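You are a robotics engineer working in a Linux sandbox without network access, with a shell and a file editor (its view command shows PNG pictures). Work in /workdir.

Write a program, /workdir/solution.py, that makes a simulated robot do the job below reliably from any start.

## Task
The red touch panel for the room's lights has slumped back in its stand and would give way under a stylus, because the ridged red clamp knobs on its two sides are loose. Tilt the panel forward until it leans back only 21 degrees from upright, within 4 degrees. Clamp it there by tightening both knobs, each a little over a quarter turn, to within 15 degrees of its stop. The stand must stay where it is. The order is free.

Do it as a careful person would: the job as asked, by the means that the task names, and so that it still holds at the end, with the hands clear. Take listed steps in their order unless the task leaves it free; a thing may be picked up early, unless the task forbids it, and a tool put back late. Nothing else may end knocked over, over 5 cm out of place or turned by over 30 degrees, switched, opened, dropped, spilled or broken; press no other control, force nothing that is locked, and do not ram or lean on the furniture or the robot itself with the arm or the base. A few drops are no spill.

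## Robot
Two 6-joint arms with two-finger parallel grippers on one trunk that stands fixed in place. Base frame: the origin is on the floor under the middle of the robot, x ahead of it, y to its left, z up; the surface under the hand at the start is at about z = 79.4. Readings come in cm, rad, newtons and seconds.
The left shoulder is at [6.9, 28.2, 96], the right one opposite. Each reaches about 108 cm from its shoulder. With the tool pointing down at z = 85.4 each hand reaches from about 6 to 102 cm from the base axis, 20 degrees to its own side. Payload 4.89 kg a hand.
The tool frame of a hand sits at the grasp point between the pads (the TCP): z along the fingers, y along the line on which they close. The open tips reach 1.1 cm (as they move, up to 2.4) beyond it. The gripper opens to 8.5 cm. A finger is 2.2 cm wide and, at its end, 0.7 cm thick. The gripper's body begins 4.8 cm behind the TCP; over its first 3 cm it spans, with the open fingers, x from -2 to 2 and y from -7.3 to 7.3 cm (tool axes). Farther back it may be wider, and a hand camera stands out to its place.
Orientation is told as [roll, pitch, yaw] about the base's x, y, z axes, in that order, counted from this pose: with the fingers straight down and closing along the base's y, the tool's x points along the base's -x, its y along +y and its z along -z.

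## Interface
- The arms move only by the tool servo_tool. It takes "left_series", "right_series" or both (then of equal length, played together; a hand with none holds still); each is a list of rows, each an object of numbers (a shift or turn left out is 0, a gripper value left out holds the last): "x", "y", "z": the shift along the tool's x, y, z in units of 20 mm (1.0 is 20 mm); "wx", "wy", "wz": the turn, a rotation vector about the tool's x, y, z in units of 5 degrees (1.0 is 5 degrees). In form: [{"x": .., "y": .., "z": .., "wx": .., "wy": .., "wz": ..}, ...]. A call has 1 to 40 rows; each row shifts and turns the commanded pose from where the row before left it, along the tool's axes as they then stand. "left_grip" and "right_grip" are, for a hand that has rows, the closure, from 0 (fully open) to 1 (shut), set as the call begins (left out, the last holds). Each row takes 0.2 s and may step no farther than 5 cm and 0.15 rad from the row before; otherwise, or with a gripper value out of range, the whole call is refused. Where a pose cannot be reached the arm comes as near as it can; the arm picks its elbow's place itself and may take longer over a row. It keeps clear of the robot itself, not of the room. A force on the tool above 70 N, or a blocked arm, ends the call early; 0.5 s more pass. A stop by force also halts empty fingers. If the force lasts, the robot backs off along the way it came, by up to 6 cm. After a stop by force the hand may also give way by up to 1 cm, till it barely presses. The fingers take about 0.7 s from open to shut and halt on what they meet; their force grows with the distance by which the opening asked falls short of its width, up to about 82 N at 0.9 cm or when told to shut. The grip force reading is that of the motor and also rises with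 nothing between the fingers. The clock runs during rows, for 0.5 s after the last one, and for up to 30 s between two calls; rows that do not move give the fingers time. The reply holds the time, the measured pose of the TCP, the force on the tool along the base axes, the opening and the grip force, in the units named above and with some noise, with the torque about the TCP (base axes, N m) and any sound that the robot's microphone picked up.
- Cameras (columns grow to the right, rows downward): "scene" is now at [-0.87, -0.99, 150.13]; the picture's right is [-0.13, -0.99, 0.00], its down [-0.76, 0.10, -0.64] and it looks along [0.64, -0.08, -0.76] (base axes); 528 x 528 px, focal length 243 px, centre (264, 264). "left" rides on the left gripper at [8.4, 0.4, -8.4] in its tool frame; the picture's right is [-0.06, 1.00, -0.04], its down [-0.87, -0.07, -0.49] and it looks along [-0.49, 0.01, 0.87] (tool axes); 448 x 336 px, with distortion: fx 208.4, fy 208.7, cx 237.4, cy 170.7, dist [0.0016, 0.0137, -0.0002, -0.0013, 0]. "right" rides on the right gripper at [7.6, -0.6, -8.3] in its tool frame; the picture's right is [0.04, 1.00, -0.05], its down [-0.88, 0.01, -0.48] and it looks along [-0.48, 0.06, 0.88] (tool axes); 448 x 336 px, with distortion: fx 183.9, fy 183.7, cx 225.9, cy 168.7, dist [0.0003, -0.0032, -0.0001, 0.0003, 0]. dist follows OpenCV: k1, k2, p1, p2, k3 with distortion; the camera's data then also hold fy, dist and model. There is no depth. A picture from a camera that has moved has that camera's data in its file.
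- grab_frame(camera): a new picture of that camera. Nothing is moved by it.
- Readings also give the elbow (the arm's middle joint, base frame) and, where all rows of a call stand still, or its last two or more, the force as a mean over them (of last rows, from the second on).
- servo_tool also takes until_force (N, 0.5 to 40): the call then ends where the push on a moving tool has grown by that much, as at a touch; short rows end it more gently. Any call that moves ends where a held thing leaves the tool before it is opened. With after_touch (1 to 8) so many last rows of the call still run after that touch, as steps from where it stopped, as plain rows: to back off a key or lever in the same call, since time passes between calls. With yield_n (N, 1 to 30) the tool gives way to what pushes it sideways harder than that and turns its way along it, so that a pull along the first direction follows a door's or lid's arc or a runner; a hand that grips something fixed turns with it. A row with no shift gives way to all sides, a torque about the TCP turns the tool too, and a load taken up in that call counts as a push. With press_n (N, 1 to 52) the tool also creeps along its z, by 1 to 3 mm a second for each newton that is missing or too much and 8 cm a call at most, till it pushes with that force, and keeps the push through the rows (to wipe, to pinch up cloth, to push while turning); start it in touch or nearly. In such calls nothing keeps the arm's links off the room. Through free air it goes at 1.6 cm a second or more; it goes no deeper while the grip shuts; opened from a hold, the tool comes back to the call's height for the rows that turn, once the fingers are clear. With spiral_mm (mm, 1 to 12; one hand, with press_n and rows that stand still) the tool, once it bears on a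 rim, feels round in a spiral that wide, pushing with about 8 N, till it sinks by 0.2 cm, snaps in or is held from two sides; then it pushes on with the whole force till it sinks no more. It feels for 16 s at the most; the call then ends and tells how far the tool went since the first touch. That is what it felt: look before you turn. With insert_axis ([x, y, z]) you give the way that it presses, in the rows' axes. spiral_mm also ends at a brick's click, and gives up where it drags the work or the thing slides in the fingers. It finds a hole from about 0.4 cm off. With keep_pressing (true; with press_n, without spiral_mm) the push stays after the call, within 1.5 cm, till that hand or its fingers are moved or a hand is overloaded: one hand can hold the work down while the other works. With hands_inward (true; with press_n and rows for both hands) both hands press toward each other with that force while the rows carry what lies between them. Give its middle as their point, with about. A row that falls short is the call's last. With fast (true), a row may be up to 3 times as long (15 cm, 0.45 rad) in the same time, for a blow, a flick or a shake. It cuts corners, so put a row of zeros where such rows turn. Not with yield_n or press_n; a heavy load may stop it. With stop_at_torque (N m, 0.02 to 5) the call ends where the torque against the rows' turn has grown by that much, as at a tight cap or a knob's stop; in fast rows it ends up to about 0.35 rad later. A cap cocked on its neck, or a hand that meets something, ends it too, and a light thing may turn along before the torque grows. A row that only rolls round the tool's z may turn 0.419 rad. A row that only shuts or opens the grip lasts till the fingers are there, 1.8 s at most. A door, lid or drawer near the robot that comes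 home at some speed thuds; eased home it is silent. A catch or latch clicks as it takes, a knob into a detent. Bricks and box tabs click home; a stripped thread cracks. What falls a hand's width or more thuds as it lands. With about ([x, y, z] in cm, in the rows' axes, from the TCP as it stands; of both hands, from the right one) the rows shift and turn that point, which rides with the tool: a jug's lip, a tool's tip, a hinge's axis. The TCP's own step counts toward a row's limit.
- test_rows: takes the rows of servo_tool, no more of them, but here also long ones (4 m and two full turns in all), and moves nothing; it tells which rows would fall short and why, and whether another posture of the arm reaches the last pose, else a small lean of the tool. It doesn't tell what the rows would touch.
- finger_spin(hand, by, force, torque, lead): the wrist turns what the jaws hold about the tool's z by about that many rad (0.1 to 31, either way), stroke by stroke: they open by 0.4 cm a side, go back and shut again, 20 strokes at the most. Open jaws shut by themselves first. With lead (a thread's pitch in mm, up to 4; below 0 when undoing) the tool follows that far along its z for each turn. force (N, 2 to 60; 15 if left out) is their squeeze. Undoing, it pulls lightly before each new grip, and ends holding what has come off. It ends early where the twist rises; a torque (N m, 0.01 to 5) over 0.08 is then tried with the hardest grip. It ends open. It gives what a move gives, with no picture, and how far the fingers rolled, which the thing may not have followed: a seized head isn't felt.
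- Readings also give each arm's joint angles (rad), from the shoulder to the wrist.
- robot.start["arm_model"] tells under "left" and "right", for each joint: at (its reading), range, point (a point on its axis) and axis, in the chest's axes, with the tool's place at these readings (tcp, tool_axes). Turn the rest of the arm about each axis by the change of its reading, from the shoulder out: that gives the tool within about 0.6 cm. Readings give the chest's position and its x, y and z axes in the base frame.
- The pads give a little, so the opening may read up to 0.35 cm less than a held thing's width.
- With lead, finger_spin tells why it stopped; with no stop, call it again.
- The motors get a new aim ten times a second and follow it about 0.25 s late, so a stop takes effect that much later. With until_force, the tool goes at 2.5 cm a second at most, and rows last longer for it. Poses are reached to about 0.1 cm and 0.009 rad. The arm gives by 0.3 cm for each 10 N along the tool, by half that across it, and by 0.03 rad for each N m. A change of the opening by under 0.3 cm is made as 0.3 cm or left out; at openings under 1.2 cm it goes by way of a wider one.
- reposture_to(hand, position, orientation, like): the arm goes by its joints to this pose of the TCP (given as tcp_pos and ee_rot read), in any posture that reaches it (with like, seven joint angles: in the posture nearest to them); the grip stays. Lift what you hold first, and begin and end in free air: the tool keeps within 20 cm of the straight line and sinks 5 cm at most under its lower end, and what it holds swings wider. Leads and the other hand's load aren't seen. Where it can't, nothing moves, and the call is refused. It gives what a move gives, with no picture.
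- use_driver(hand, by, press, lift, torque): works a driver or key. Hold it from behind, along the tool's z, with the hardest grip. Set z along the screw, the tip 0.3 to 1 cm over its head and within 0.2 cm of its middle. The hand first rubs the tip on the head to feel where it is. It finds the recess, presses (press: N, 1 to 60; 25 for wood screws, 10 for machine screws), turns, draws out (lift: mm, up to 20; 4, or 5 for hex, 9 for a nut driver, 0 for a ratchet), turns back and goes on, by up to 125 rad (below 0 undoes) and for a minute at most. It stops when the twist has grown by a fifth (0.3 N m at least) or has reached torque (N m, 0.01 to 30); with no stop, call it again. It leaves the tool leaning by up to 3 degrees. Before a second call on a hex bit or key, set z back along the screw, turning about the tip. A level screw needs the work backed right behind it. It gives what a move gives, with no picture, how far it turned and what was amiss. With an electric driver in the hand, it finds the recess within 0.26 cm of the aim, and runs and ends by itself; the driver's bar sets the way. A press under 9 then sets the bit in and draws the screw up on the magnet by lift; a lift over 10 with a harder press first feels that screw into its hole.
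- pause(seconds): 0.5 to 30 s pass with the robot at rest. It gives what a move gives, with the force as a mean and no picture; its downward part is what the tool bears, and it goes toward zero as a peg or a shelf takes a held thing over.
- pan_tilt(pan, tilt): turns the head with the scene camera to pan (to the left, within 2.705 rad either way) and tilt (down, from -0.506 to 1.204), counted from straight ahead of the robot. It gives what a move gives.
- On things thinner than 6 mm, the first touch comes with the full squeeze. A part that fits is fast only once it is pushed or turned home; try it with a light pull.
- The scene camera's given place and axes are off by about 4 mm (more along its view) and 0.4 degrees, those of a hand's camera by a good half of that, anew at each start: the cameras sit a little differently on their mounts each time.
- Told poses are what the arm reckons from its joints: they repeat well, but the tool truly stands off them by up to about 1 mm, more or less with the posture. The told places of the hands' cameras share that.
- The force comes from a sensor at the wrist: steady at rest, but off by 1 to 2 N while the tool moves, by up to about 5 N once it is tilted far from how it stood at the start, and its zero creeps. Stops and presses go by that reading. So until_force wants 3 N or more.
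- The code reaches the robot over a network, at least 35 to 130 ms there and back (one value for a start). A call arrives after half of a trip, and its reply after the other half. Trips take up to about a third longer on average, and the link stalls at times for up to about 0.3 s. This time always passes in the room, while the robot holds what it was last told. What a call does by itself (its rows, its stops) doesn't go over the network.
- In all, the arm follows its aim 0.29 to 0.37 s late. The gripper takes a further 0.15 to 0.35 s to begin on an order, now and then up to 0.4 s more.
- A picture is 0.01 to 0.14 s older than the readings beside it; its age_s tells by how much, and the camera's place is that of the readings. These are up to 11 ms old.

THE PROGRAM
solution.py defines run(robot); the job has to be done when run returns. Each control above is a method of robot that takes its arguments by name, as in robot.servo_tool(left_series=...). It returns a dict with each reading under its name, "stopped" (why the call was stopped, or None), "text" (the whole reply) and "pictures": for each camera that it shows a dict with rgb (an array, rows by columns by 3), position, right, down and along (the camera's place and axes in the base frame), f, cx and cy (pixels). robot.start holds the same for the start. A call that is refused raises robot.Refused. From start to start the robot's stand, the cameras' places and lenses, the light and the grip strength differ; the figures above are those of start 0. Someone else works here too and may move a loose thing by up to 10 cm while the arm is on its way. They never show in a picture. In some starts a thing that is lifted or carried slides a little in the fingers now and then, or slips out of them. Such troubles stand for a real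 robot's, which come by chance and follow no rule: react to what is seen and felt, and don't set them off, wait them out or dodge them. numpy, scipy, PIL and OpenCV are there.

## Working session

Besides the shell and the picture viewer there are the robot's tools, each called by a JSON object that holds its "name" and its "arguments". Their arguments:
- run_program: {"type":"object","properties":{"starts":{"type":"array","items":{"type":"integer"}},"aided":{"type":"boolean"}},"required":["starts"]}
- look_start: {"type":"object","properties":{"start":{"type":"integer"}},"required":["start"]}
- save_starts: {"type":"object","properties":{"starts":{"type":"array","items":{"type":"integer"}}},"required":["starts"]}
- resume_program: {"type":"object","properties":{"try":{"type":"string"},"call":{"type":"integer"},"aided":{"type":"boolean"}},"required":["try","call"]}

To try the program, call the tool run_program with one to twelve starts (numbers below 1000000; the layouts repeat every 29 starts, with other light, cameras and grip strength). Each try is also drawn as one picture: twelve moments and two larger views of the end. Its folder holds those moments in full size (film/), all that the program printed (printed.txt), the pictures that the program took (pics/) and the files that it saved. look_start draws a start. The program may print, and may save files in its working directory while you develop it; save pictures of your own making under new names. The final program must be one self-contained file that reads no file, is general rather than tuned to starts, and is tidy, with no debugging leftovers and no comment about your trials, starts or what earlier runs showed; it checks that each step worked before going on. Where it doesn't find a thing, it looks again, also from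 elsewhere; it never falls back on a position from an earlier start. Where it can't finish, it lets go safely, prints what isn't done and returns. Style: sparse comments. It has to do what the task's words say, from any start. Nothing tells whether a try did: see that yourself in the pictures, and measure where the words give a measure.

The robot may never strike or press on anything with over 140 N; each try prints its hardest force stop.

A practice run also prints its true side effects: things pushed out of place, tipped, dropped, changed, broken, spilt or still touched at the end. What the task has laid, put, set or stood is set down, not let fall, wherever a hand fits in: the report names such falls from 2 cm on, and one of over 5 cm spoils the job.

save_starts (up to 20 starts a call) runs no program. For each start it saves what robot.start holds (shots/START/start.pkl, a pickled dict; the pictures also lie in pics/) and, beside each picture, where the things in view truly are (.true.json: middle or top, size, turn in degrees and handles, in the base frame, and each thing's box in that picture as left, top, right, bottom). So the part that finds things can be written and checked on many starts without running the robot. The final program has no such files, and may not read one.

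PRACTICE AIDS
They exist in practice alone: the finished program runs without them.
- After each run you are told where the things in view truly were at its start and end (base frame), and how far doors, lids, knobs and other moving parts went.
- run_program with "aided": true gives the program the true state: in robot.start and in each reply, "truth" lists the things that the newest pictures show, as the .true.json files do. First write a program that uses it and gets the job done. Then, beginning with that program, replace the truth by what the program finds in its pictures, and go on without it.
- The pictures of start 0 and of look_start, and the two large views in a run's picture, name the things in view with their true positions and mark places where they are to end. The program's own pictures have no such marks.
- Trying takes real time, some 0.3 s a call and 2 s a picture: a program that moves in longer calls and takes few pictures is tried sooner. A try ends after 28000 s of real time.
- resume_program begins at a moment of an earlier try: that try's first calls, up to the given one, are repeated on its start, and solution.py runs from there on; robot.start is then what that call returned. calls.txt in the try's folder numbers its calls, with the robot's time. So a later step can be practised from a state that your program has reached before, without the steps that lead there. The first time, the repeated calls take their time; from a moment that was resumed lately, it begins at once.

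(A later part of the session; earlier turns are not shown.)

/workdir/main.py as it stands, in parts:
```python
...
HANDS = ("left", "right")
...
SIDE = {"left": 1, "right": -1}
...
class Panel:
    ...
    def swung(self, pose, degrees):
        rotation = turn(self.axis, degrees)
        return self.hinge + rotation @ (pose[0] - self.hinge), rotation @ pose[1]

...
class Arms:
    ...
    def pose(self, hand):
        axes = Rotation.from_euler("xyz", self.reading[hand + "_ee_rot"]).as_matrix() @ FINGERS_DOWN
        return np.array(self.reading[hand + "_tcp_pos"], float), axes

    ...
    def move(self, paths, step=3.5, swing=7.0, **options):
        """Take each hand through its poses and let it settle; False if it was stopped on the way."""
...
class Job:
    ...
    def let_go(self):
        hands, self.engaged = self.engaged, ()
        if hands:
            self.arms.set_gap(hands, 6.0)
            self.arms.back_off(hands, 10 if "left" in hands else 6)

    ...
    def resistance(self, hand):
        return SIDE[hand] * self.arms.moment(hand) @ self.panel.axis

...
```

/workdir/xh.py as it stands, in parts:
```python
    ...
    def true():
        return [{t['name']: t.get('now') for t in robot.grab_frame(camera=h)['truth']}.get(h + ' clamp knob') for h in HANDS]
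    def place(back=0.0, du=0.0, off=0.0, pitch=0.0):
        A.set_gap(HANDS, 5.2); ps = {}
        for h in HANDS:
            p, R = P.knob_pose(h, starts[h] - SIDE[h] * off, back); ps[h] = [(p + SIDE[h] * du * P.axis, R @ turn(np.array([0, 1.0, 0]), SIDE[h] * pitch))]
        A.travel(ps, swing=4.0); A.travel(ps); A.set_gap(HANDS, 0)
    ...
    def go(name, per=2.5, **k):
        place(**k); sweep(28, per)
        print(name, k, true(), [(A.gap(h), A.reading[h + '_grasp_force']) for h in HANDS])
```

View /workdir/m1.png

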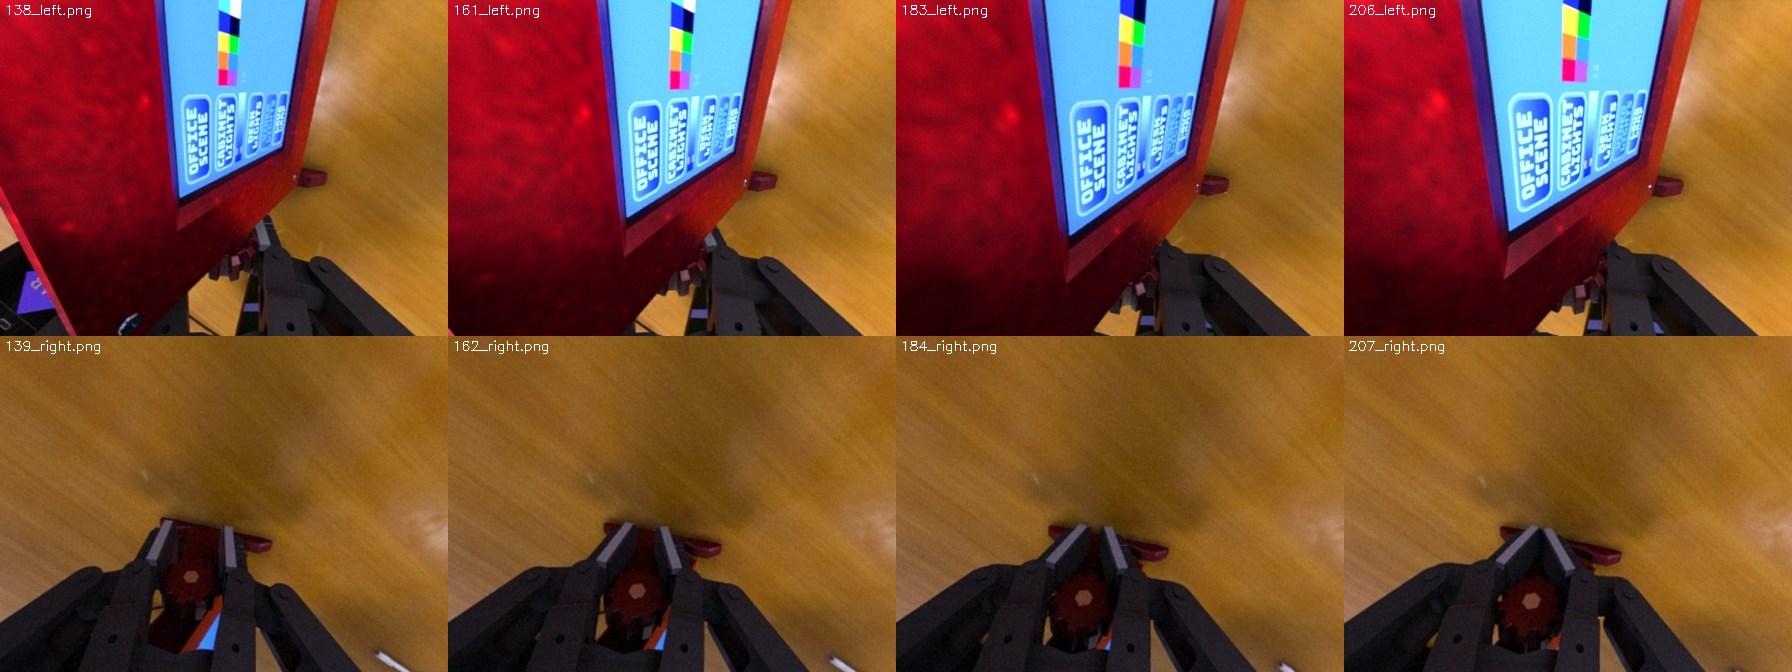

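```bash
cd /workdir && cat main.py && cat dbg.py && cat lg.sh && cat xh.py
```

```text
"""Tilt the touch panel to its lean and tighten both clamp knobs. Units: cm, degrees, N, N m."""
import cv2
import numpy as np
from scipy.ndimage import map_coordinates
from scipy.optimize import least_squares
from scipy.spatial.transform import Rotation

HANDS = ("left", "right")
UP = np.array([0.0, 0.0, 1.0])
FINGERS_DOWN = np.diag([-1.0, 1.0, -1.0])
FULL_GAP = 8.5

TARGET_LEAN = 21.0
LEAN_AIM = 1.5
LEAN_TOLERANCE = 4.0
QUARTER_TURN = 90.0
MOST_TURN = 150.0
STOP_TORQUE = 0.35

# The panel's shape at scale 1, from the middle of its hinge: along the hinge, up the face, out of the face.
SCREEN = np.array([[-5.86, -3.59, 0.82], [5.68, -3.59, 0.82], [5.68, 3.35, 0.82], [-5.86, 3.35, 0.82]])
HALF_WIDTH = 9.05
TOP_EDGE = 6.4
THICKNESS = 2.35
KNOB_DIAMETER = 3.45

# Each hand takes the knob at its end of the hinge; clockwise from outside is a turn of -SIDE about the hinge.
SIDE = {"left": 1, "right": -1}
# Leans of the tool over a stroke; beyond the left one's end the wrist hangs too near the desk.
STROKE_STARTS = {"left": (-20, -26, -32, -38), "right": (-10, 0, 10)}
STROKE_END = {"left": -50, "right": 25}

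# How far a fit may move: hinge (3), yaw, lean, scale, camera shift (3), camera turn (3), screen glow (px).
FIRST_SIGHT = np.array([99, 99, 99, 99, 25, 0.01] + [1e-3] * 7)
SURVEY = np.array([99, 99, 99, 99, 99, 1, 0.2, 0.2, 0.3, 0.25, 0.25, 0.25, 0.3])
RECHECK = np.array([99, 99, 0.05, 99, 99] + [1e-4] * 8)
PIXEL_NOISE = 0.25


class Trouble(Exception):
    pass


def unit(v):
    return v / np.linalg.norm(v)


def turn(axis, degrees):
    return Rotation.from_rotvec(axis * degrees, degrees=True).as_matrix()


class Camera:
    def __init__(self, picture):
        self.rgb = np.asarray(picture["rgb"], np.float32)
        self.position = np.array(picture["position"], float)
        self.axes = np.column_stack([picture["right"], picture["down"], picture["along"]])
        self.f = picture["f"]
        self.matrix = np.array([[self.f, 0, picture["cx"]], [0, picture.get("fy", self.f), picture["cy"]], [0, 0, 1]])
        self.distortion = np.array(picture.get("dist", np.zeros(5)), float)

    def normalise(self, pixels):
        return cv2.undistortPoints(pixels.reshape(-1, 1, 2), self.matrix, self.distortion).reshape(-1, 2)


class Panel:
    """The panel's pose and size, with the errors of the camera that measured them."""

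    def __init__(self, state):
        self.state = np.array(state, float)
        self.hinge = self.state[:3]
        self.yaw, self.lean, self.scale = self.state[3:6]
        self.axis, self.front, _ = turn(UP, self.yaw).T

    def screen_in(self, camera):
        face = turn(self.axis, self.lean) @ np.column_stack([self.axis, UP, self.front])
        points = (self.hinge + self.scale * SCREEN @ face.T - camera.position) @ camera.axes
        points = (points - self.state[6:9]) @ turn(self.state[9:12], 1.0)
        corners = points[:, :2] / points[:, 2:]
        sides = [corners - np.roll(corners, k, axis=0) for k in (1, -1)]
        outward = sum(side / np.linalg.norm(side, axis=1, keepdims=True) for side in sides)
        return corners + outward * self.state[12] / camera.f

    def fitted(self, views, freedom):
        """The panel that best explains the views, and the misfit in pixels."""
        def misfit(state):
            return np.concatenate([(Panel(state).screen_in(cam) - seen).ravel() * cam.f for cam, seen in views])

        def residuals(state):
            return np.r_[misfit(state) / PIXEL_NOISE, (state - self.state) / freedom]

        state = least_squares(residuals, self.state, method="lm", max_nfev=400).x
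        return Panel(state), np.sqrt(np.mean(misfit(state) ** 2))

    def shift_from(self, other):
        ends = [HALF_WIDTH * self.scale * side * (self.axis - other.axis) for side in (1, -1)]
        return max(np.linalg.norm(self.hinge - other.hinge + end) for end in ends)

    def tool_pose(self, along, out, lean):
        """The tool pointing at the hinge line and closing across it."""
        axes = turn(self.axis, lean) @ turn(UP, self.yaw) @ FINGERS_DOWN
        return self.hinge + along * self.axis - out * axes[:, 2], axes

    def edge_pose(self, back=0.0):
        return self.tool_pose(-5.0 * self.scale, TOP_EDGE * self.scale + 0.4 + back, self.lean)

    def knob_pose(self, hand, lean, back=0.0):
        # Far enough out for the gripper's body to pass the panel's side.
        return self.tool_pose(SIDE[hand] * (HALF_WIDTH * self.scale + 2.35), 0.7 + back, lean)

    def swung(self, pose, degrees):
        rotation = turn(self.axis, degrees)
        return self.hinge + rotation @ (pose[0] - self.hinge), rotation @ pose[1]

    def lean_of(self, pose):
        pointing = pose[1][:, 2]
        return np.degrees(np.arctan2(pointing @ self.front, -pointing[2]))


def cross(a, b):
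    return a[:, 0] * b[:, 1] - a[:, 1] * b[:, 0]


def rough_quad(hull):
    """A tight quadrilateral round the hull: the side whose loss adds least area goes, till four are left."""
    points = hull.reshape(-1, 2).astype(float)
    while len(points) > 4:
        side = np.roll(points, -1, axis=0) - points
        before, after = np.roll(side, 1, axis=0), np.roll(side, -1, axis=0)
        extension = cross(side, after) / np.maximum(cross(before, after), 1e-9)
        i = np.argmin(extension * cross(before, side))
        points[i] += extension[i] * before[i]
        points = np.delete(points, (i + 1) % len(points), axis=0)
    if len(points) < 4 or cv2.contourArea(points.astype(np.float32)) > 1.2 * cv2.contourArea(hull):
        return None
    return points


def sharpen_quad(brightness, quad):
    """Move each side of the quad onto the bright-to-dark edge beside it."""
    offsets = np.arange(-3, 3.01, 0.25)
    lines = []
    for a, b in zip(quad, np.roll(quad, -1, axis=0)):
        outward = unit(np.array([b[1] - a[1], a[0] - b[0]]))
        bases = a + np.linspace(0.12, 0.88, 40)[:, None] * (b - a)
        samples = bases[:, None] + offsets[:, None] * outward
        profiles = map_coordinates(brightness, [samples[..., 1], samples[..., 0]], order=1, mode="nearest")
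        fall = -np.gradient(profiles, axis=1)
        weight = np.clip(fall - 0.3 * fall.max(axis=1, keepdims=True), 1e-6, None)
        edge = bases + (weight @ offsets / weight.sum(axis=1))[:, None] * outward
        dx, dy, x, y = cv2.fitLine(edge.astype(np.float32), cv2.DIST_HUBER, 0.3, 0.01, 0.001).ravel()
        lines.append([dy, -dx, dx * y - dy * x])
    corners = np.cross(np.roll(lines, 1, axis=0), lines).astype(float)
    if np.abs(corners[:, 2]).min() < 0.2:
        return quad
    return corners[:, :2] / corners[:, 2:]


def screen_candidates(camera):
    """The corners of each blue quadrilateral in a red frame, with the frame's redness."""
    red, green, blue = cv2.GaussianBlur(camera.rgb, (0, 0), 0.7).transpose(2, 0, 1)
    mask = ((blue > 110) & (blue > red + 35)).astype(np.uint8)
    mask = cv2.morphologyEx(mask, cv2.MORPH_CLOSE, np.ones((3, 3), np.uint8))
    redness = (red - green) / (red + green + 20)
    for contour in cv2.findContours(mask, cv2.RETR_EXTERNAL, cv2.CHAIN_APPROX_SIMPLE)[0]:
        size = np.sqrt(cv2.contourArea(contour))
        x, y, w, h = cv2.boundingRect(contour)
        whole = min(x, y, mask.shape[1] - x - w, mask.shape[0] - y - h) > 2
        hull = cv2.convexHull(contour)
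        quad = rough_quad(hull) if size > 7 and whole else None
        if quad is None:
            continue
        outside = cv2.fillConvexPoly(np.ones_like(mask), hull, 0)
        distance = cv2.distanceTransform(outside, cv2.DIST_L2, 3)
        frame = np.median(redness[(distance > 0.1 * size) & (distance < 0.2 * size + 1)])
        if frame > 0.25:
            for _ in range(2):
                quad = sharpen_quad(blue, quad)
            yield frame, camera.normalise(quad)


def sight(camera):
    """A rough panel and its view (camera, screen corners) from one picture, or None."""
    for _, corners in sorted(screen_candidates(camera), key=lambda found: -found[0]):
        fits = []
        for first in range(4):
            seen = np.roll(corners, -first, axis=0)
            rays = np.c_[seen, np.ones(4)] @ camera.axes.T
            if rays[:, 2].max() > -0.05:
                continue
            level = rays / -rays[:, 2:]
            along = level[1] - level[0] + level[2] - level[3]
            depth = np.linalg.norm(SCREEN[1] - SCREEN[0]) / np.linalg.norm(seen[1] - seen[0])
            hinge = camera.position + 0.8 * depth * rays.mean(axis=0)
            guess = Panel([*hinge, np.degrees(np.arctan2(along[1], along[0])), 35, 0.95] + [0] * 7)
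            panel, misfit = guess.fitted([(camera, seen)], FIRST_SIGHT)
            in_reach = np.linalg.norm(panel.hinge[:2]) < 125 and 50 < panel.hinge[2] < 115
            if misfit < 1.2 and -10 < panel.lean < 65 and in_reach:
                fits.append((misfit, panel, (camera, seen)))
        if fits:
            return min(fits, key=lambda fit: fit[0])[1:]
    return None


def rows_through(poses, step=3.5, swing=7.0):
    rows = []
    for (start, axes), (end, end_axes) in zip(poses, poses[1:]):
        twist = Rotation.from_matrix(axes.T @ end_axes).as_rotvec(degrees=True)
        count = int(max(np.linalg.norm(end - start) / step, np.linalg.norm(twist) / swing)) + 1
        for i in range(count):
            shift = (end - start) @ axes @ turn(twist, i / count)
            values = np.r_[shift / 2, twist / 5] / count
            rows.append(dict(zip(("x", "y", "z", "wx", "wy", "wz"), values.tolist())))
    return rows


class Arms:
    def __init__(self, robot):
        self.robot = robot
        self.reading = robot.start

    def pose(self, hand):
        axes = Rotation.from_euler("xyz", self.reading[hand + "_ee_rot"]).as_matrix() @ FINGERS_DOWN
        return np.array(self.reading[hand + "_tcp_pos"], float), axes

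    def gap(self, hand):
        return self.reading[hand + "_finger_gap"]

    def moment(self, hand):
        return np.array(self.reading[hand + "_moment"], float)

    def camera(self, name):
        return Camera(self.robot.grab_frame(camera=name)["pictures"][name])

    def reaches(self, hand, pose):
        rows = rows_through([self.pose(hand), pose], step=10, swing=20)
        return "fall short" not in self.robot.test_rows(**{hand + "_series": rows})["text"]

    def move(self, paths, step=3.5, swing=7.0, **options):
        """Take each hand through its poses and let it settle; False if it was stopped on the way."""
        rows = {hand: rows_through([self.pose(hand), *poses], step, swing) for hand, poses in paths.items()}
        count = max(map(len, rows.values())) + 3
        for first in range(0, count, 40):
            series = {hand + "_series": (own + [{"x": 0.0}] * (count - len(own)))[first:first + 40]
                      for hand, own in rows.items()}
            self.reading = self.robot.servo_tool(**series, **options)
            if self.reading["stopped"]:
                return False
        return True

    def travel(self, paths, **pace):
        if not self.move(paths, **pace):
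            raise Trouble(f"a move was stopped ({self.reading['stopped']})")

    def set_gap(self, hands, gap):
        orders = {}
        for hand in hands:
            orders[hand + "_series"] = [{"x": 0.0}] * 6
            orders[hand + "_grip"] = float(np.clip(1 - gap / FULL_GAP, 0, 1))
        self.reading = self.robot.servo_tool(**orders)

    def back_off(self, hands, distance):
        poses = {hand: self.pose(hand) for hand in hands}
        self.travel({hand: [(at - distance * axes[:, 2], axes)] for hand, (at, axes) in poses.items()}, step=1.5)


class Job:
    def __init__(self, robot):
        self.robot = robot
        self.arms = Arms(robot)
        self.panel = None
        self.engaged = ()
        self.tilted = False
        self.tight = set()
        self.turned = dict.fromkeys(HANDS, 0.0)

    def search_pictures(self):
        yield self.arms.camera("scene")
        yield self.arms.camera("left")
        poses = {hand: self.arms.pose(hand) for hand in HANDS}
        self.arms.travel({hand: [(at + [-6, 0, 8], axes), (at + [-12, 10 * SIDE[hand], 10], axes)]
                          for hand, (at, axes) in poses.items()})
        for pan, tilt in ((0.0, 0.7), (0.5, 0.8), (-0.5, 0.8)):
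            self.robot.pan_tilt(pan=pan, tilt=tilt)
            yield self.arms.camera("scene")
        for hand in HANDS:
            yield self.arms.camera(hand)

    def look_from(self, pose):
        if not self.arms.reaches("left", pose):
            return None
        self.arms.travel({"left": [pose]})
        return sight(self.arms.camera("left"))

    @staticmethod
    def facing(panel, ahead, above, aside):
        """A pose of the left hand from which its camera looks down at the screen from the front."""
        around = turn(UP, aside)
        axes = around @ turn(panel.axis, -20) @ turn(UP, panel.yaw - 90) @ FINGERS_DOWN
        return panel.hinge + around @ (ahead * panel.front + above * UP), axes

    def survey(self, rough):
        found = self.look_from(self.facing(rough, 15, 24, 10))
        if not found:
            return None
        rough, views = found[0], [found[1]]
        for pose in (self.facing(rough, 7, 14, 35), self.facing(rough, 5, 14, 0),
                     rough.tool_pose(2, 14, -15), rough.tool_pose(-3, 14, -30), rough.tool_pose(1, 13, -48)):
            found = self.look_from(pose)
            if found:
                views.append(found[1])
        panel, misfit = rough.fitted(views, SURVEY)
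        return panel if len(views) >= 4 and misfit < 0.7 else None

    def locate(self):
        for _ in range(3):
            found = next(filter(None, map(sight, self.search_pictures())), None)
            if not found:
                raise Trouble("the panel is nowhere to be seen")
            self.panel = self.survey(found[0])
            if self.panel:
                return
        raise Trouble("the close views of the panel do not agree")

    def recheck(self):
        """The panel as one new close picture shows it, or None."""
        for lean in (-48, -40):
            found = self.look_from(self.panel.tool_pose(1, 13, lean))
            if found:
                panel, misfit = self.panel.fitted([found[1]], RECHECK)
                if misfit < 1.0:
                    return panel
        return None

    def still_there(self):
        seen = self.recheck()
        if not seen or seen.shift_from(self.panel) > 1.0:
            return False
        self.panel = seen
        return True

    def relocate(self):
        poses = {hand: self.arms.pose(hand) for hand in HANDS}
        self.arms.travel({hand: [(at + [-4, 0, 10], axes), (at + [-14, 8 * SIDE[hand], 14], axes)]
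                          for hand, (at, axes) in poses.items()})
        self.locate()

    def let_go(self):
        hands, self.engaged = self.engaged, ()
        if hands:
            self.arms.set_gap(hands, 6.0)
            self.arms.back_off(hands, 10 if "left" in hands else 6)

    def take(self, poses, width):
        """Go in gently and close on something of this width; False if it isn't there."""
        self.engaged = tuple(poses)
        self.arms.set_gap(poses, width + 2.8)
        for hand, pose in poses.items():
            if not self.arms.move({hand: [pose]}, step=1.0, until_force=8):
                return False
        self.arms.travel({hand: [pose] for hand, pose in poses.items()})
        if any(np.linalg.norm(self.arms.pose(hand)[0] - pose[0]) > 0.4 for hand, pose in poses.items()):
            return False
        return self.squeeze(poses, width)

    def squeeze(self, hands, width):
        self.arms.set_gap(hands, width - 0.5)
        return all(-0.3 < self.arms.gap(hand) - width < 0.4 for hand in hands)

    def swing(self, degrees):
        """Turn each hand about the hinge by its angle."""
        count = int(max(map(abs, degrees.values())) / 2.5) + 1
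        self.arms.travel({hand: [self.panel.swung(self.arms.pose(hand), angle * (i + 1) / count) for i in range(count)]
                          for hand, angle in degrees.items()})

    def tilt(self):
        for _ in range(5):
            self.arms.travel({"right": [self.panel.edge_pose(back=6)]})
            if not self.still_there():
                self.relocate()
                continue
            if abs(self.panel.lean - TARGET_LEAN) < LEAN_AIM:
                self.tilted = True
                return
            if not self.take({"right": self.panel.edge_pose()}, THICKNESS * self.panel.scale):
                self.let_go()
                self.relocate()
                continue
            for _ in range(3):
                self.swing({"right": TARGET_LEAN - self.panel.lean})
                if not self.still_there() or abs(self.panel.lean - TARGET_LEAN) < LEAN_AIM / 2:
                    break
            self.let_go()
        raise Trouble("the panel could not be brought to its lean")

    def stroke_start(self, hand):
        for lean in STROKE_STARTS[hand]:
            at, axes = self.panel.knob_pose(hand, lean)
            if self.arms.reaches(hand, (at + [1.0, 0, 0], axes)):
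                return lean
        raise Trouble(f"the {hand} knob is out of reach")

    def take_knobs(self):
        for _ in range(3):
            starts = {hand: self.stroke_start(hand) for hand in HANDS}
            self.arms.travel({"right": [self.panel.knob_pose("right", starts["right"], back=12)]})
            if self.still_there():
                self.arms.travel({hand: [self.panel.knob_pose(hand, starts[hand], back=9)] for hand in HANDS})
                poses = {hand: self.panel.knob_pose(hand, starts[hand]) for hand in HANDS}
                if self.take(poses, KNOB_DIAMETER * self.panel.scale):
                    return starts
                self.let_go()
            self.relocate()
        raise Trouble("the knobs could not be gripped")

    def resistance(self, hand):
        return SIDE[hand] * self.arms.moment(hand) @ self.panel.axis

    def room(self, hand):
        return SIDE[hand] * (self.panel.lean_of(self.arms.pose(hand)) - STROKE_END[hand])

    def stroke(self):
        """Twist the loose knobs against each other, so that their torques on the stand cancel."""
        slack = {hand: self.resistance(hand) for hand in HANDS}
        felt = dict.fromkeys(HANDS, 0)
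        while loose := [hand for hand in HANDS if hand not in self.tight]:
            room = min(map(self.room, loose))
            if room < 1.5:
                return
            angle = min(room, np.clip(QUARTER_TURN - max(self.turned[hand] for hand in loose), 3, 10))
            self.swing({hand: -SIDE[hand] * angle for hand in loose})
            for hand in loose:
                self.turned[hand] += angle
                felt[hand] = felt[hand] + 1 if self.resistance(hand) - slack[hand] > STOP_TORQUE else 0
                if felt[hand] >= 2 and self.turned[hand] > QUARTER_TURN:
                    self.tight.add(hand)

    def clamp(self):
        starts = self.take_knobs()
        width = KNOB_DIAMETER * self.panel.scale
        self.stroke()
        while loose := [hand for hand in HANDS if hand not in self.tight]:
            if max(self.turned.values()) > MOST_TURN:
                raise Trouble("no stop was felt")
            self.arms.set_gap(loose, width + 1.8)
            self.arms.travel({hand: [self.panel.knob_pose(hand, starts[hand])] for hand in loose}, swing=4.0)
            if not self.squeeze(loose, width):
                self.let_go()
                starts = self.take_knobs()
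            self.stroke()
        self.swing({hand: SIDE[hand] * 1.0 for hand in HANDS})
        self.let_go()

    def do(self):
        self.locate()
        self.tilt()
        self.clamp()
        seen = self.recheck()
        self.arms.back_off(HANDS, 8)
        if not seen:
            raise Trouble("the panel could not be seen for the last check")
        self.tilted = abs(seen.lean - TARGET_LEAN) < LEAN_TOLERANCE
        if not self.tilted:
            raise Trouble(f"the clamped panel leans {seen.lean:.1f} degrees")
        print(f"Done: the panel leans {seen.lean:.1f} degrees and both knobs are at their stops.")


def run(robot):
    job = Job(robot)
    try:
        job.do()
    except (Trouble, robot.Refused) as trouble:
        undone = [] if job.tilted else ["tilting the panel"]
        undone += [f"tightening the {hand} knob" for hand in HANDS if hand not in job.tight]
        print(f"Stopped: {trouble}. Not done: {', '.join(undone) or 'the last check'}.")
        try:
            job.let_go()
        except (Trouble, robot.Refused) as second:
            print(f"The hands could not be drawn clear: {second}.")


np.set_printoptions(precision=2, suppress=True, linewidth=200)
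_log = open('log.txt', 'w')
def _p(*a): print(*a, file=_log, flush=True)
def _wrap(cls, name, after):
    fn = getattr(cls, name)
    def w(self, *a, **k):
        r = fn(self, *a, **k); after(self, r, *a, **k); return r
    setattr(cls, name, w)
def _st(j, hands):
    r = j.arms.reading; P = j.panel; F = np.column_stack([P.axis, P.front, UP])
    return ' | '.join('%s %s %.1f F%s M%s gap %.2f %.0f' % (h[0], (j.arms.pose(h)[0] - P.hinge) @ F, P.lean_of(j.arms.pose(h)), np.round(np.array(r[h + '_ft_force']) @ F, 1), j.arms.moment(h) @ F, r[h + '_finger_gap'], r[h + '_grasp_force']) for h in hands) + ''.join(l for l in r['text'].split('\n') if 'sound' in l.lower() or 'hear' in l.lower())
_wrap(Panel, 'fitted', lambda s, r, v, fr: fr is not FIRST_SIGHT and _p('fit', len(v), r[0].state, '%.2f' % r[1]))
_wrap(Job, 'swing', lambda s, r, d: _p('swing %.0f+%.0f' % (max(s.turned.values()), abs(list(d.values())[0])), _st(s, s.engaged)))
_wrap(Job, 'squeeze', lambda s, r, h, w: _p('squeeze', r, '%.2f' % w, _st(s, s.engaged)))
_wrap(Job, 'look_from', lambda s, r, p: r is None and _p('NOT SEEN'))
_wrap(Job, 'relocate', lambda s, r: _p('RELOCATED'))
_wrap(Arms, 'reaches', lambda s, r, h, p: r or _p('UNREACHABLE', h, p[0]))
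_wrap(Arms, 'move', lambda s, r, *a, **k: r or _p('STOPPED', s.reading['stopped']))
for d in "$@"; do echo "== $d"; grep -v '^fit 1' $d/log.txt | sed -E 's/  */ /g; s/\[ /[/g; s/(l|r) \[[^]]*\]/\1/g; s/M\[([^ ]*) [^]]*\] gap [0-9.]*/M \1/g' | tr '\n' '~' | sed 's/~ true/ true/g' | tr '~' '\n'; done
def run(robot):
    j = Job(robot); j.panel = Panel([79.112, 11.866, 80.181, 37.224, 20.423, 0.919, 0.255, 0.171, 0.229, -0.059, -0.281, -0.019, 0.504]); j.engaged = HANDS
    A = j.arms; P = j.panel; starts = {'left': -20, 'right': -10}
    def true():
        return [{t['name']: t.get('now') for t in robot.grab_frame(camera=h)['truth']}.get(h + ' clamp knob') for h in HANDS]
    def place(back=0.0, du=0.0, off=0.0, pitch=0.0):
        A.set_gap(HANDS, 5.2); ps = {}
        for h in HANDS:
            p, R = P.knob_pose(h, starts[h] - SIDE[h] * off, back); ps[h] = [(p + SIDE[h] * du * P.axis, R @ turn(np.array([0, 1.0, 0]), SIDE[h] * pitch))]
        A.travel(ps, swing=4.0); A.travel(ps); A.set_gap(HANDS, 0)
    def loosen(to=30):
        t = true(); place(off=25); j.swing({h: SIDE[h] * (to - x) for h, x in zip(HANDS, t)})
    def trial(name, wedge=0.0, **k):
        loosen(); place(**k); t0 = true()
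        if wedge:
            A.travel({h: [(A.pose(h)[0], A.pose(h)[1] @ turn(UP, SIDE[h] * wedge))] for h in HANDS}, swing=2)
        m0 = [j.resistance(h) for h in HANDS]
        j.swing({h: -SIDE[h] * 28 for h in HANDS})
        print(name, k, t0, '->', true(), np.array([j.resistance(h) for h in HANDS]) - m0, [(A.gap(h), A.reading[h + '_grasp_force']) for h in HANDS])
    def sweep(a, per=2.5, hands=HANDS):
        n = int(np.ceil(abs(a) / per))
        A.travel({h: [P.swung(A.pose(h), -SIDE[h] * a * (i + 1) / n) for i in range(n)] for h in hands}, swing=8.5)
    def cyc(name, per=2.5, single=False, **k):
        place(**k); out = [true()]
        for a in (28, -28):
            if single:
                for h, o in (HANDS, HANDS[::-1]):
                    A.set_gap([o], 5.2); sweep(a, per); A.set_gap([o], 0)
                    if h == 'left': A.set_gap(HANDS, 5.2); sweep(-a, 7); A.set_gap(HANDS, 0)
            else:
                sweep(a, per)
            out.append(true())
        print(name, k, np.array(out).T.tolist(), [(A.gap(h), A.reading[h + '_grasp_force']) for h in HANDS])
    def go(name, per=2.5, **k):
        place(**k); sweep(28, per)
        print(name, k, true(), [(A.gap(h), A.reading[h + '_grasp_force']) for h in HANDS])
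```

```bash
cd /workdir && cat > x1.py <<'EOF'
    place(du=-0.2)
    for name, f in (('pause.5', lambda: robot.pause(seconds=0.5)), ('pause3', lambda: robot.pause(seconds=3)),
                    ('rows10', lambda: robot.servo_tool(left_series=[{'x': 0}] * 10))):
        M = []
        for i in range(12):
            A.reading = f(); M.append([j.resistance(h) for h in HANDS])
        print(name, np.mean(M, 0), np.std(M, 0))
    print(A.reading['text'])
    def flick(per, **k):
        place(**k)
        n = int(np.ceil(28 / per))
        ok = A.move({h: [P.swung(A.pose(h), -SIDE[h] * 28 * (i + 1) / n) for i in range(n)] for h in HANDS}, swing=25, fast=True)
        print('flick', per, ok, true(), [np.round(A.reading[h + '_ft_force'], 1).tolist() for h in HANDS], A.reading['time'])
    for i in range(3): go('slow', per=7, du=-0.2)
    for i in range(5): flick(14, du=-0.2)
    j.let_go()
EOF
cat main.py dbg.py xh.py x1.py > solution.py
```

```text
(no output)
```

{"name": "resume_program", "arguments": {"try": "007_start1", "call": 104, "aided": true}}

```text
start 1: the program ran to its end; ended at 331 s after 98 calls; force stops 0; side effects: none; picture: runs/011_start1/film.png
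truly, at the start (base frame, cm): touch panel middle [79.0, 12.0, 80.1], turned to 45.0 degrees (shut 21.0, open 50.0); left clamp knob middle [86.8, 17.9, 80.1], turned to 100.0 degrees (shut 0.0, open 120.0); right clamp knob middle [71.3, 5.9, 80.1], turned to 100.0 degrees (shut 0.0, open 120.0); sponge middle [76.0, -24.9, 74.6]; stylus middle [68.6, 33.3, 73.3], turned -80.0 degrees; lid middle [87.7, 45.3, 93.5], turned -85.0 degrees; computer mouse middle [75.9, 46.7, 74.8], turned -79.0 degrees; water bottle middle [87.7, 45.3, 83.4], turned -85.0 degrees
truly, at the end (base frame, cm): touch panel middle [79.0, 12.0, 80.0], turned to 21.0 degrees (shut 21.0, open 50.0); left clamp knob middle [86.9, 17.8, 80.1], turned to 11.1 degrees (shut 0.0, open 120.0); right clamp knob middle [71.2, 6.1, 80.1], turned to 6.2 degrees (shut 0.0, open 120.0); tin lid middle [93.0, 28.7, 80.5], turned -22.0 degrees; tea tin middle [93.0, 28.7, 76.9], turned -22.0 degrees; panel stand middle [79.0, 12.0, 77.1], turned -143.0 degrees; stylus middle [68.6, 33.3, 73.3], turned -80.0 degrees; water bottle middle [87.7, 45.3, 83.4], turned -85.0 degrees; mute button middle [102.6, 13.0, 87.8], slid to -0.0 (shut 0.0, open 0.1); battery power button middle [102.7, 11.3, 87.8], slid to -0.0 (shut 0.0, open 0.1); sticker middle [102.7, 11.3, 81.4], turned -85.0 degrees; test button middle [102.9, 9.5, 87.8], slid to -0.0 (shut 0.0, open 0.1); computer mouse middle [75.9, 46.7, 74.8], turned -79.0 degrees; sponge middle [76.0, -24.9, 74.6]; backup battery middle [117.7, 12.1, 85.5], turned -85.0 degrees; panel cord middle [94.3, 62.2, 73.5]
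truly, parts that move: touch panel turns from 21 (shut) to 50 (open) degrees: 45 at the start, 21 to 45 on the way, 21 at the end; left clamp knob turns from 0 (shut) to 120 (open) degrees: 100 at the start, 11.1 to 100 on the way, 11.1 at the end; right clamp knob turns from 0 (shut) to 120 (open) degrees: 100 at the start, 6.2 to 100 on the way, 6.2 at the end; mute button slides from 0 (shut) to 1 (open) mm: -0 at the start, -0 to -0 on the way, -0 at the end; battery power button slides from 0 (shut) to 1 (open) mm: -0 at the start, -0 to -0 on the way, -0 at the end; test button slides from 0 (shut) to 1 (open) mm: -0 at the start, -0 to -0 on the way, -0 at the end
pause.5 [-0.12  0.12] [0.08 0.04]
pause3 [-0.11  0.11] [0.06 0.08]
rows10 [-0.08  0.11] [0.08 0.06]
time: 232.6
left_tcp_pos: [87.28, 18.36, 80.81]
left_ee_rot: [-0.352, -0.002, 0.651]
left_ft_force: [-0.9, 0.8, 0.9]
left_mean force: [-0.82, 0.7, 0.72]
left_moment: [-0.14, -0.12, -0.01]
left_finger_gap: 3.19
left_grasp_force: 20.9
left_joint angles: [0.047, 0.92, 0.0, 1.203, 2.356, 1.306, 0.728]
left_elbow: [39.69, 39.72, 121.78]
right_tcp_pos: [70.74, 5.66, 80.89]
right_ee_rot: [-0.178, -0.003, 0.647]
right_ft_force: [-1.1, 0.3, 0.3]
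right_mean force: [-0.66, 0.55, 0.23]
right_moment: [-0.1, -0.03, -0.01]
right_finger_gap: 3.19
right_grasp_force: 20.6
right_joint angles: [0.52, 0.925, 0.0, 1.096, 2.049, 1.747, -0.129]
right_elbow: [35.09, -24.51, 121.6]
left joints allow a turn about the tool's z of: [3.665, -2.269]
chest position: [-0.0, -0.0, 96.0]
chest axes: [[1.0, 0.0, 0.0], [0.0, 1.0, 0.0], [0.0, 0.0, 1.0]]
head pan, tilt: [0.216, 0.784]
slow {'du': -0.2} [14.4, 11.0] [(3.19, 20.8), (3.19, 21.1)]
slow {'du': -0.2} [13.3, 8.3] [(3.17, 20.8), (3.17, 21.0)]
slow {'du': -0.2} [12.3, 7.3] [(3.17, 20.5), (3.17, 20.7)]
flick 14 True [11.8, 7.0] [[-0.1, 3.0, 2.4], [-2.1, -1.6, 0.3]] 279.2
flick 14 True [11.5, 6.8] [[-0.9, 1.7, 2.7], [-1.5, -0.8, 0.3]] 290.6
flick 14 True [11.4, 6.7] [[0.4, 3.6, 2.2], [-2.5, -2.0, 0.3]] 302.3
flick 14 True [11.3, 6.4] [[-0.7, 2.0, 3.0], [-1.2, -0.5, 0.7]] 313.9
flick 14 True [11.1, 6.3] [[0.2, 2.8, 2.8], [-2.4, -1.8, 0.8]] 325.4
```

```bash
cd /workdir && sh lg.sh runs/006_start7 runs/006_start13 | cut -c1-200; ls runs
```

```text
== runs/006_start7
fit 6 [56.94 -2.08 79.3 31.96 44.49 0.91 -0.01 0.16 -0.26 -0.15 -0.24 -0.04 0.38] 0.25
squeeze True 2.13 r 45.1 F[1.3 0.7 -1.8] M 0.32 41
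swing 0+24 r 21.2 F[0.1 -0.6 -1.6] M 0.12 40
squeeze True 3.12 l -20.1 F[-0. 0.7 0.9] M -0.06 44 | r -10.1 F[-0.3 0.5 1. ] M -0.03 44
swing 0+10 l -29.7 F[1.6 -0.1 0.2] M 0.06 45 | r -0.3 F[-1.5 -0.4 -0.1] M -0.01 43
swing 10+10 l -39.8 F[0.2 0.8 0.5] M -0.02 45 | r 10.0 F[0.1 0.3 -1. ] M 0. 44
swing 20+10 l -49.8 F[-0.1 0.4 0.7] M 0.08 45 | r 19.9 F[0.7 -0.1 -1.4] M 0.07 44
squeeze True 3.12 l -20.1 F[0.7 0.3 0.4] M -0.03 44 | r -10.0 F[-0.3 0.1 0.9] M 0.03 35
swing 30+10 l -30.0 F[-0.4 0.6 1.2] M -0.04 44 | r 0.1 F[-0.1 -0.2 -0.2] M -0. 36
swing 40+10 l -40.0 F[0.3 1.6 1.4] M 0.1 44 | r 9.7 F[0.3 -0.1 -0.9] M -0.05 36
swing 50+10 l -50.2 F[0.6 0.7 0.8] M 0.15 44 | r 19.8 F[-0.3 0.4 -1.3] M -0.03 36
squeeze True 3.12 l -20.2 F[0.9 0.5 0.5] M -0.1 44 | r -9.9 F[-0.1 -0.1 1.3] M -0.02 39
swing 60+10 l -29.8 F[-0.1 -0.5 0.3] M 0.08 44 | r 0.1 F[-0.8 0.8 -0.3] M -0.13 39
swing 70+10 l -39.9 F[-0.1 -1.1 0.3] M -0.01 44 | r 9.8 F[-1. 0.5 -0.7] M -0.14 39
swing 80+10 l -49.7 F[0.7 -1.4 1. ] M 0.29 44 | r 20.0 F[0.9 0.5 -1.8] M -0.12 39
squeeze True 3.12 l -20.3 F[-0.4 1.5 1.7] M -0.01 44 | r -9.7 F[0.1 0.1 0.8] M 0.08 44
swing 90+3 l -22.9 F[0.2 0.6 0.3] M 0.08 44 | r -7.1 F[-0.9 0.3 1.5] M -0.02 44
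swing 93+3 l -26.0 F[-0.8 -1.3 0.5] M 0.09 44 | r -4.3 F[-0.9 1.7 1.9] M -0.28 44
swing 96+3 l -28.9 F[-0.7 -0.5 0.3] M 0.23 44 | r -1.0 F[0.2 0.7 -0.1] M -0.22 44
swing 99+3 l -31.9 F[0.2 0.8 1.2] M 0.15 44 | r 1.3 F[0.6 -0.1 -0.1] M -0.4 44
swing 102+3 l -34.6 F[0.5 0.6 0.9] M 0.37 44 | r 4.6 F[-0.3 0.4 -0.7] M -0.38 44
swing 105+3 l -37.6 F[0.9 -0.2 0.1] M 0.39 45 | r 4.7 F[-0.3 -0.2 -0.5] M -0.29 44
swing 108+1 l -37.7 F[-0.6 -0.2 0.3] M -0.16 45 | r 4.5 F[-0.4 0.8 -0.8] M 0.25 44
== runs/006_start13
fit 6 [75.19 -3.6 89.38 25.91 44.18 1.01 -0. -0.12 -0.14 -0.3 -0.4 0.23 0.41] 0.23
squeeze True 2.37 r 44.5 F[0.2 -0.2 1.2] M -0.01 26
swing 0+23 r 21.0 F[0.4 -0.6 -0.6] M -0.05 25
squeeze True 3.48 l -20.0 F[0.6 0.1 -0.2] M -0. 26 | r -10.2 F[-1.3 0.2 0. ] M -0.01 25
swing 0+10 l -29.9 F[1.1 -0.4 -0.6] M 0. 25 | r -0.1 F[-1.4 0.9 1. ] M -0.06 26
swing 10+10 l -40.0 F[0.3 -1. -1.6] M -0. 25 | r 9.6 F[-0.3 0.4 0.3] M -0.03 25
swing 20+10 l -49.8 F[3.8 -0.3 -1.9] M -0.07 25 | r 19.7 F[-2.4 0.1 1. ] M -0.05 25
squeeze True 3.48 l -20.3 F[-0. 0.1 -0.7] M -0.04 26 | r -9.9 F[-0.4 -0.6 -0.1] M 0.05 26
swing 30+10 l -30.2 F[0.2 -0.5 -1. ] M 0. 26 | r -0.1 F[-0.5 0.4 2.4] M 0.03 25
swing 40+10 l -40.2 F[0.6 -1.8 -1.7] M -0.03 25 | r 9.8 F[-0.3 0.8 0.3] M -0.08 25
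swing 50+10 l -49.9 F[1.3 -2.6 -1.8] M -0.07 26 | r 19.7 F[-0.4 2.4 0.8] M -0.09 25
squeeze True 3.48 l -19.9 F[0.2 0.1 -1.2] M -0.14 26 | r -9.7 F[-0.6 0.5 0.8] M -0.07 25
swing 60+10 l -29.9 F[0.3 -1.5 -1.5] M 0.14 26 | r 0.0 F[-0.6 1.7 0.4] M -0.17 25
swing 70+10 l -39.7 F[0.4 -1.9 -1.2] M 0.2 25 | r 9.8 F[-1.3 0.6 0.1] M -0.13 26
swing 80+10 l -49.6 F[0.8 -0.5 -2.2] M 0.14 25 | r 20.1 F[-0.6 -0.3 3.6] M -0.07 26
squeeze True 3.48 l -20.3 F[0.2 0.1 -0.3] M 0.05 25 | r -9.9 F[-1. -0.5 1.1] M 0.24 26
swing 90+3 l -22.6 F[0.3 -1.2 -0.5] M 0.06 25 | r -7.2 F[-1.9 1.9 1.5] M -0.23 26
swing 93+3 l -25.8 F[0.6 -0.8 -1.4] M 0.2 26 | r -4.4 F[-1. 1. 0.6] M -0.22 26
swing 96+3 l -28.8 F[0.6 -1.2 -0.9] M -0.03 26 | r -4.2 F[-1.3 0.8 0.6] M -0.01 25
swing 99+3 l -32.0 F[1.4 -1.2 -1.5] M -0.1 26 | r -4.1 F[-1.3 0.5 0.4] M -0.06 26
swing 102+3 l -34.1 F[-1.7 -0.1 -0.3] M 0.64 26 | r -4.4 F[0.5 1.3 1.6] M -0.22 25
swing 105+3 l -37.2 F[0.9 -1.8 -0.6] M 0.54 25 | r -4.4 F[0.2 2.1 2.7] M -0.31 26
swing 108+1 l -37.1 F[-0.3 -1.4 -1.6] M -0.04 26 | r -4.8 F[-0.5 0.2 3. ] M 0.17 26
002_start0
003_start0
004_start2
005_start1
005_start13
005_start14
005_start16
005_start6
005_start7
006_start1
006_start13
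006_start7
007_start1
007_start14
007_start8
008_start1
009_start1
010_start1
011_start1
```

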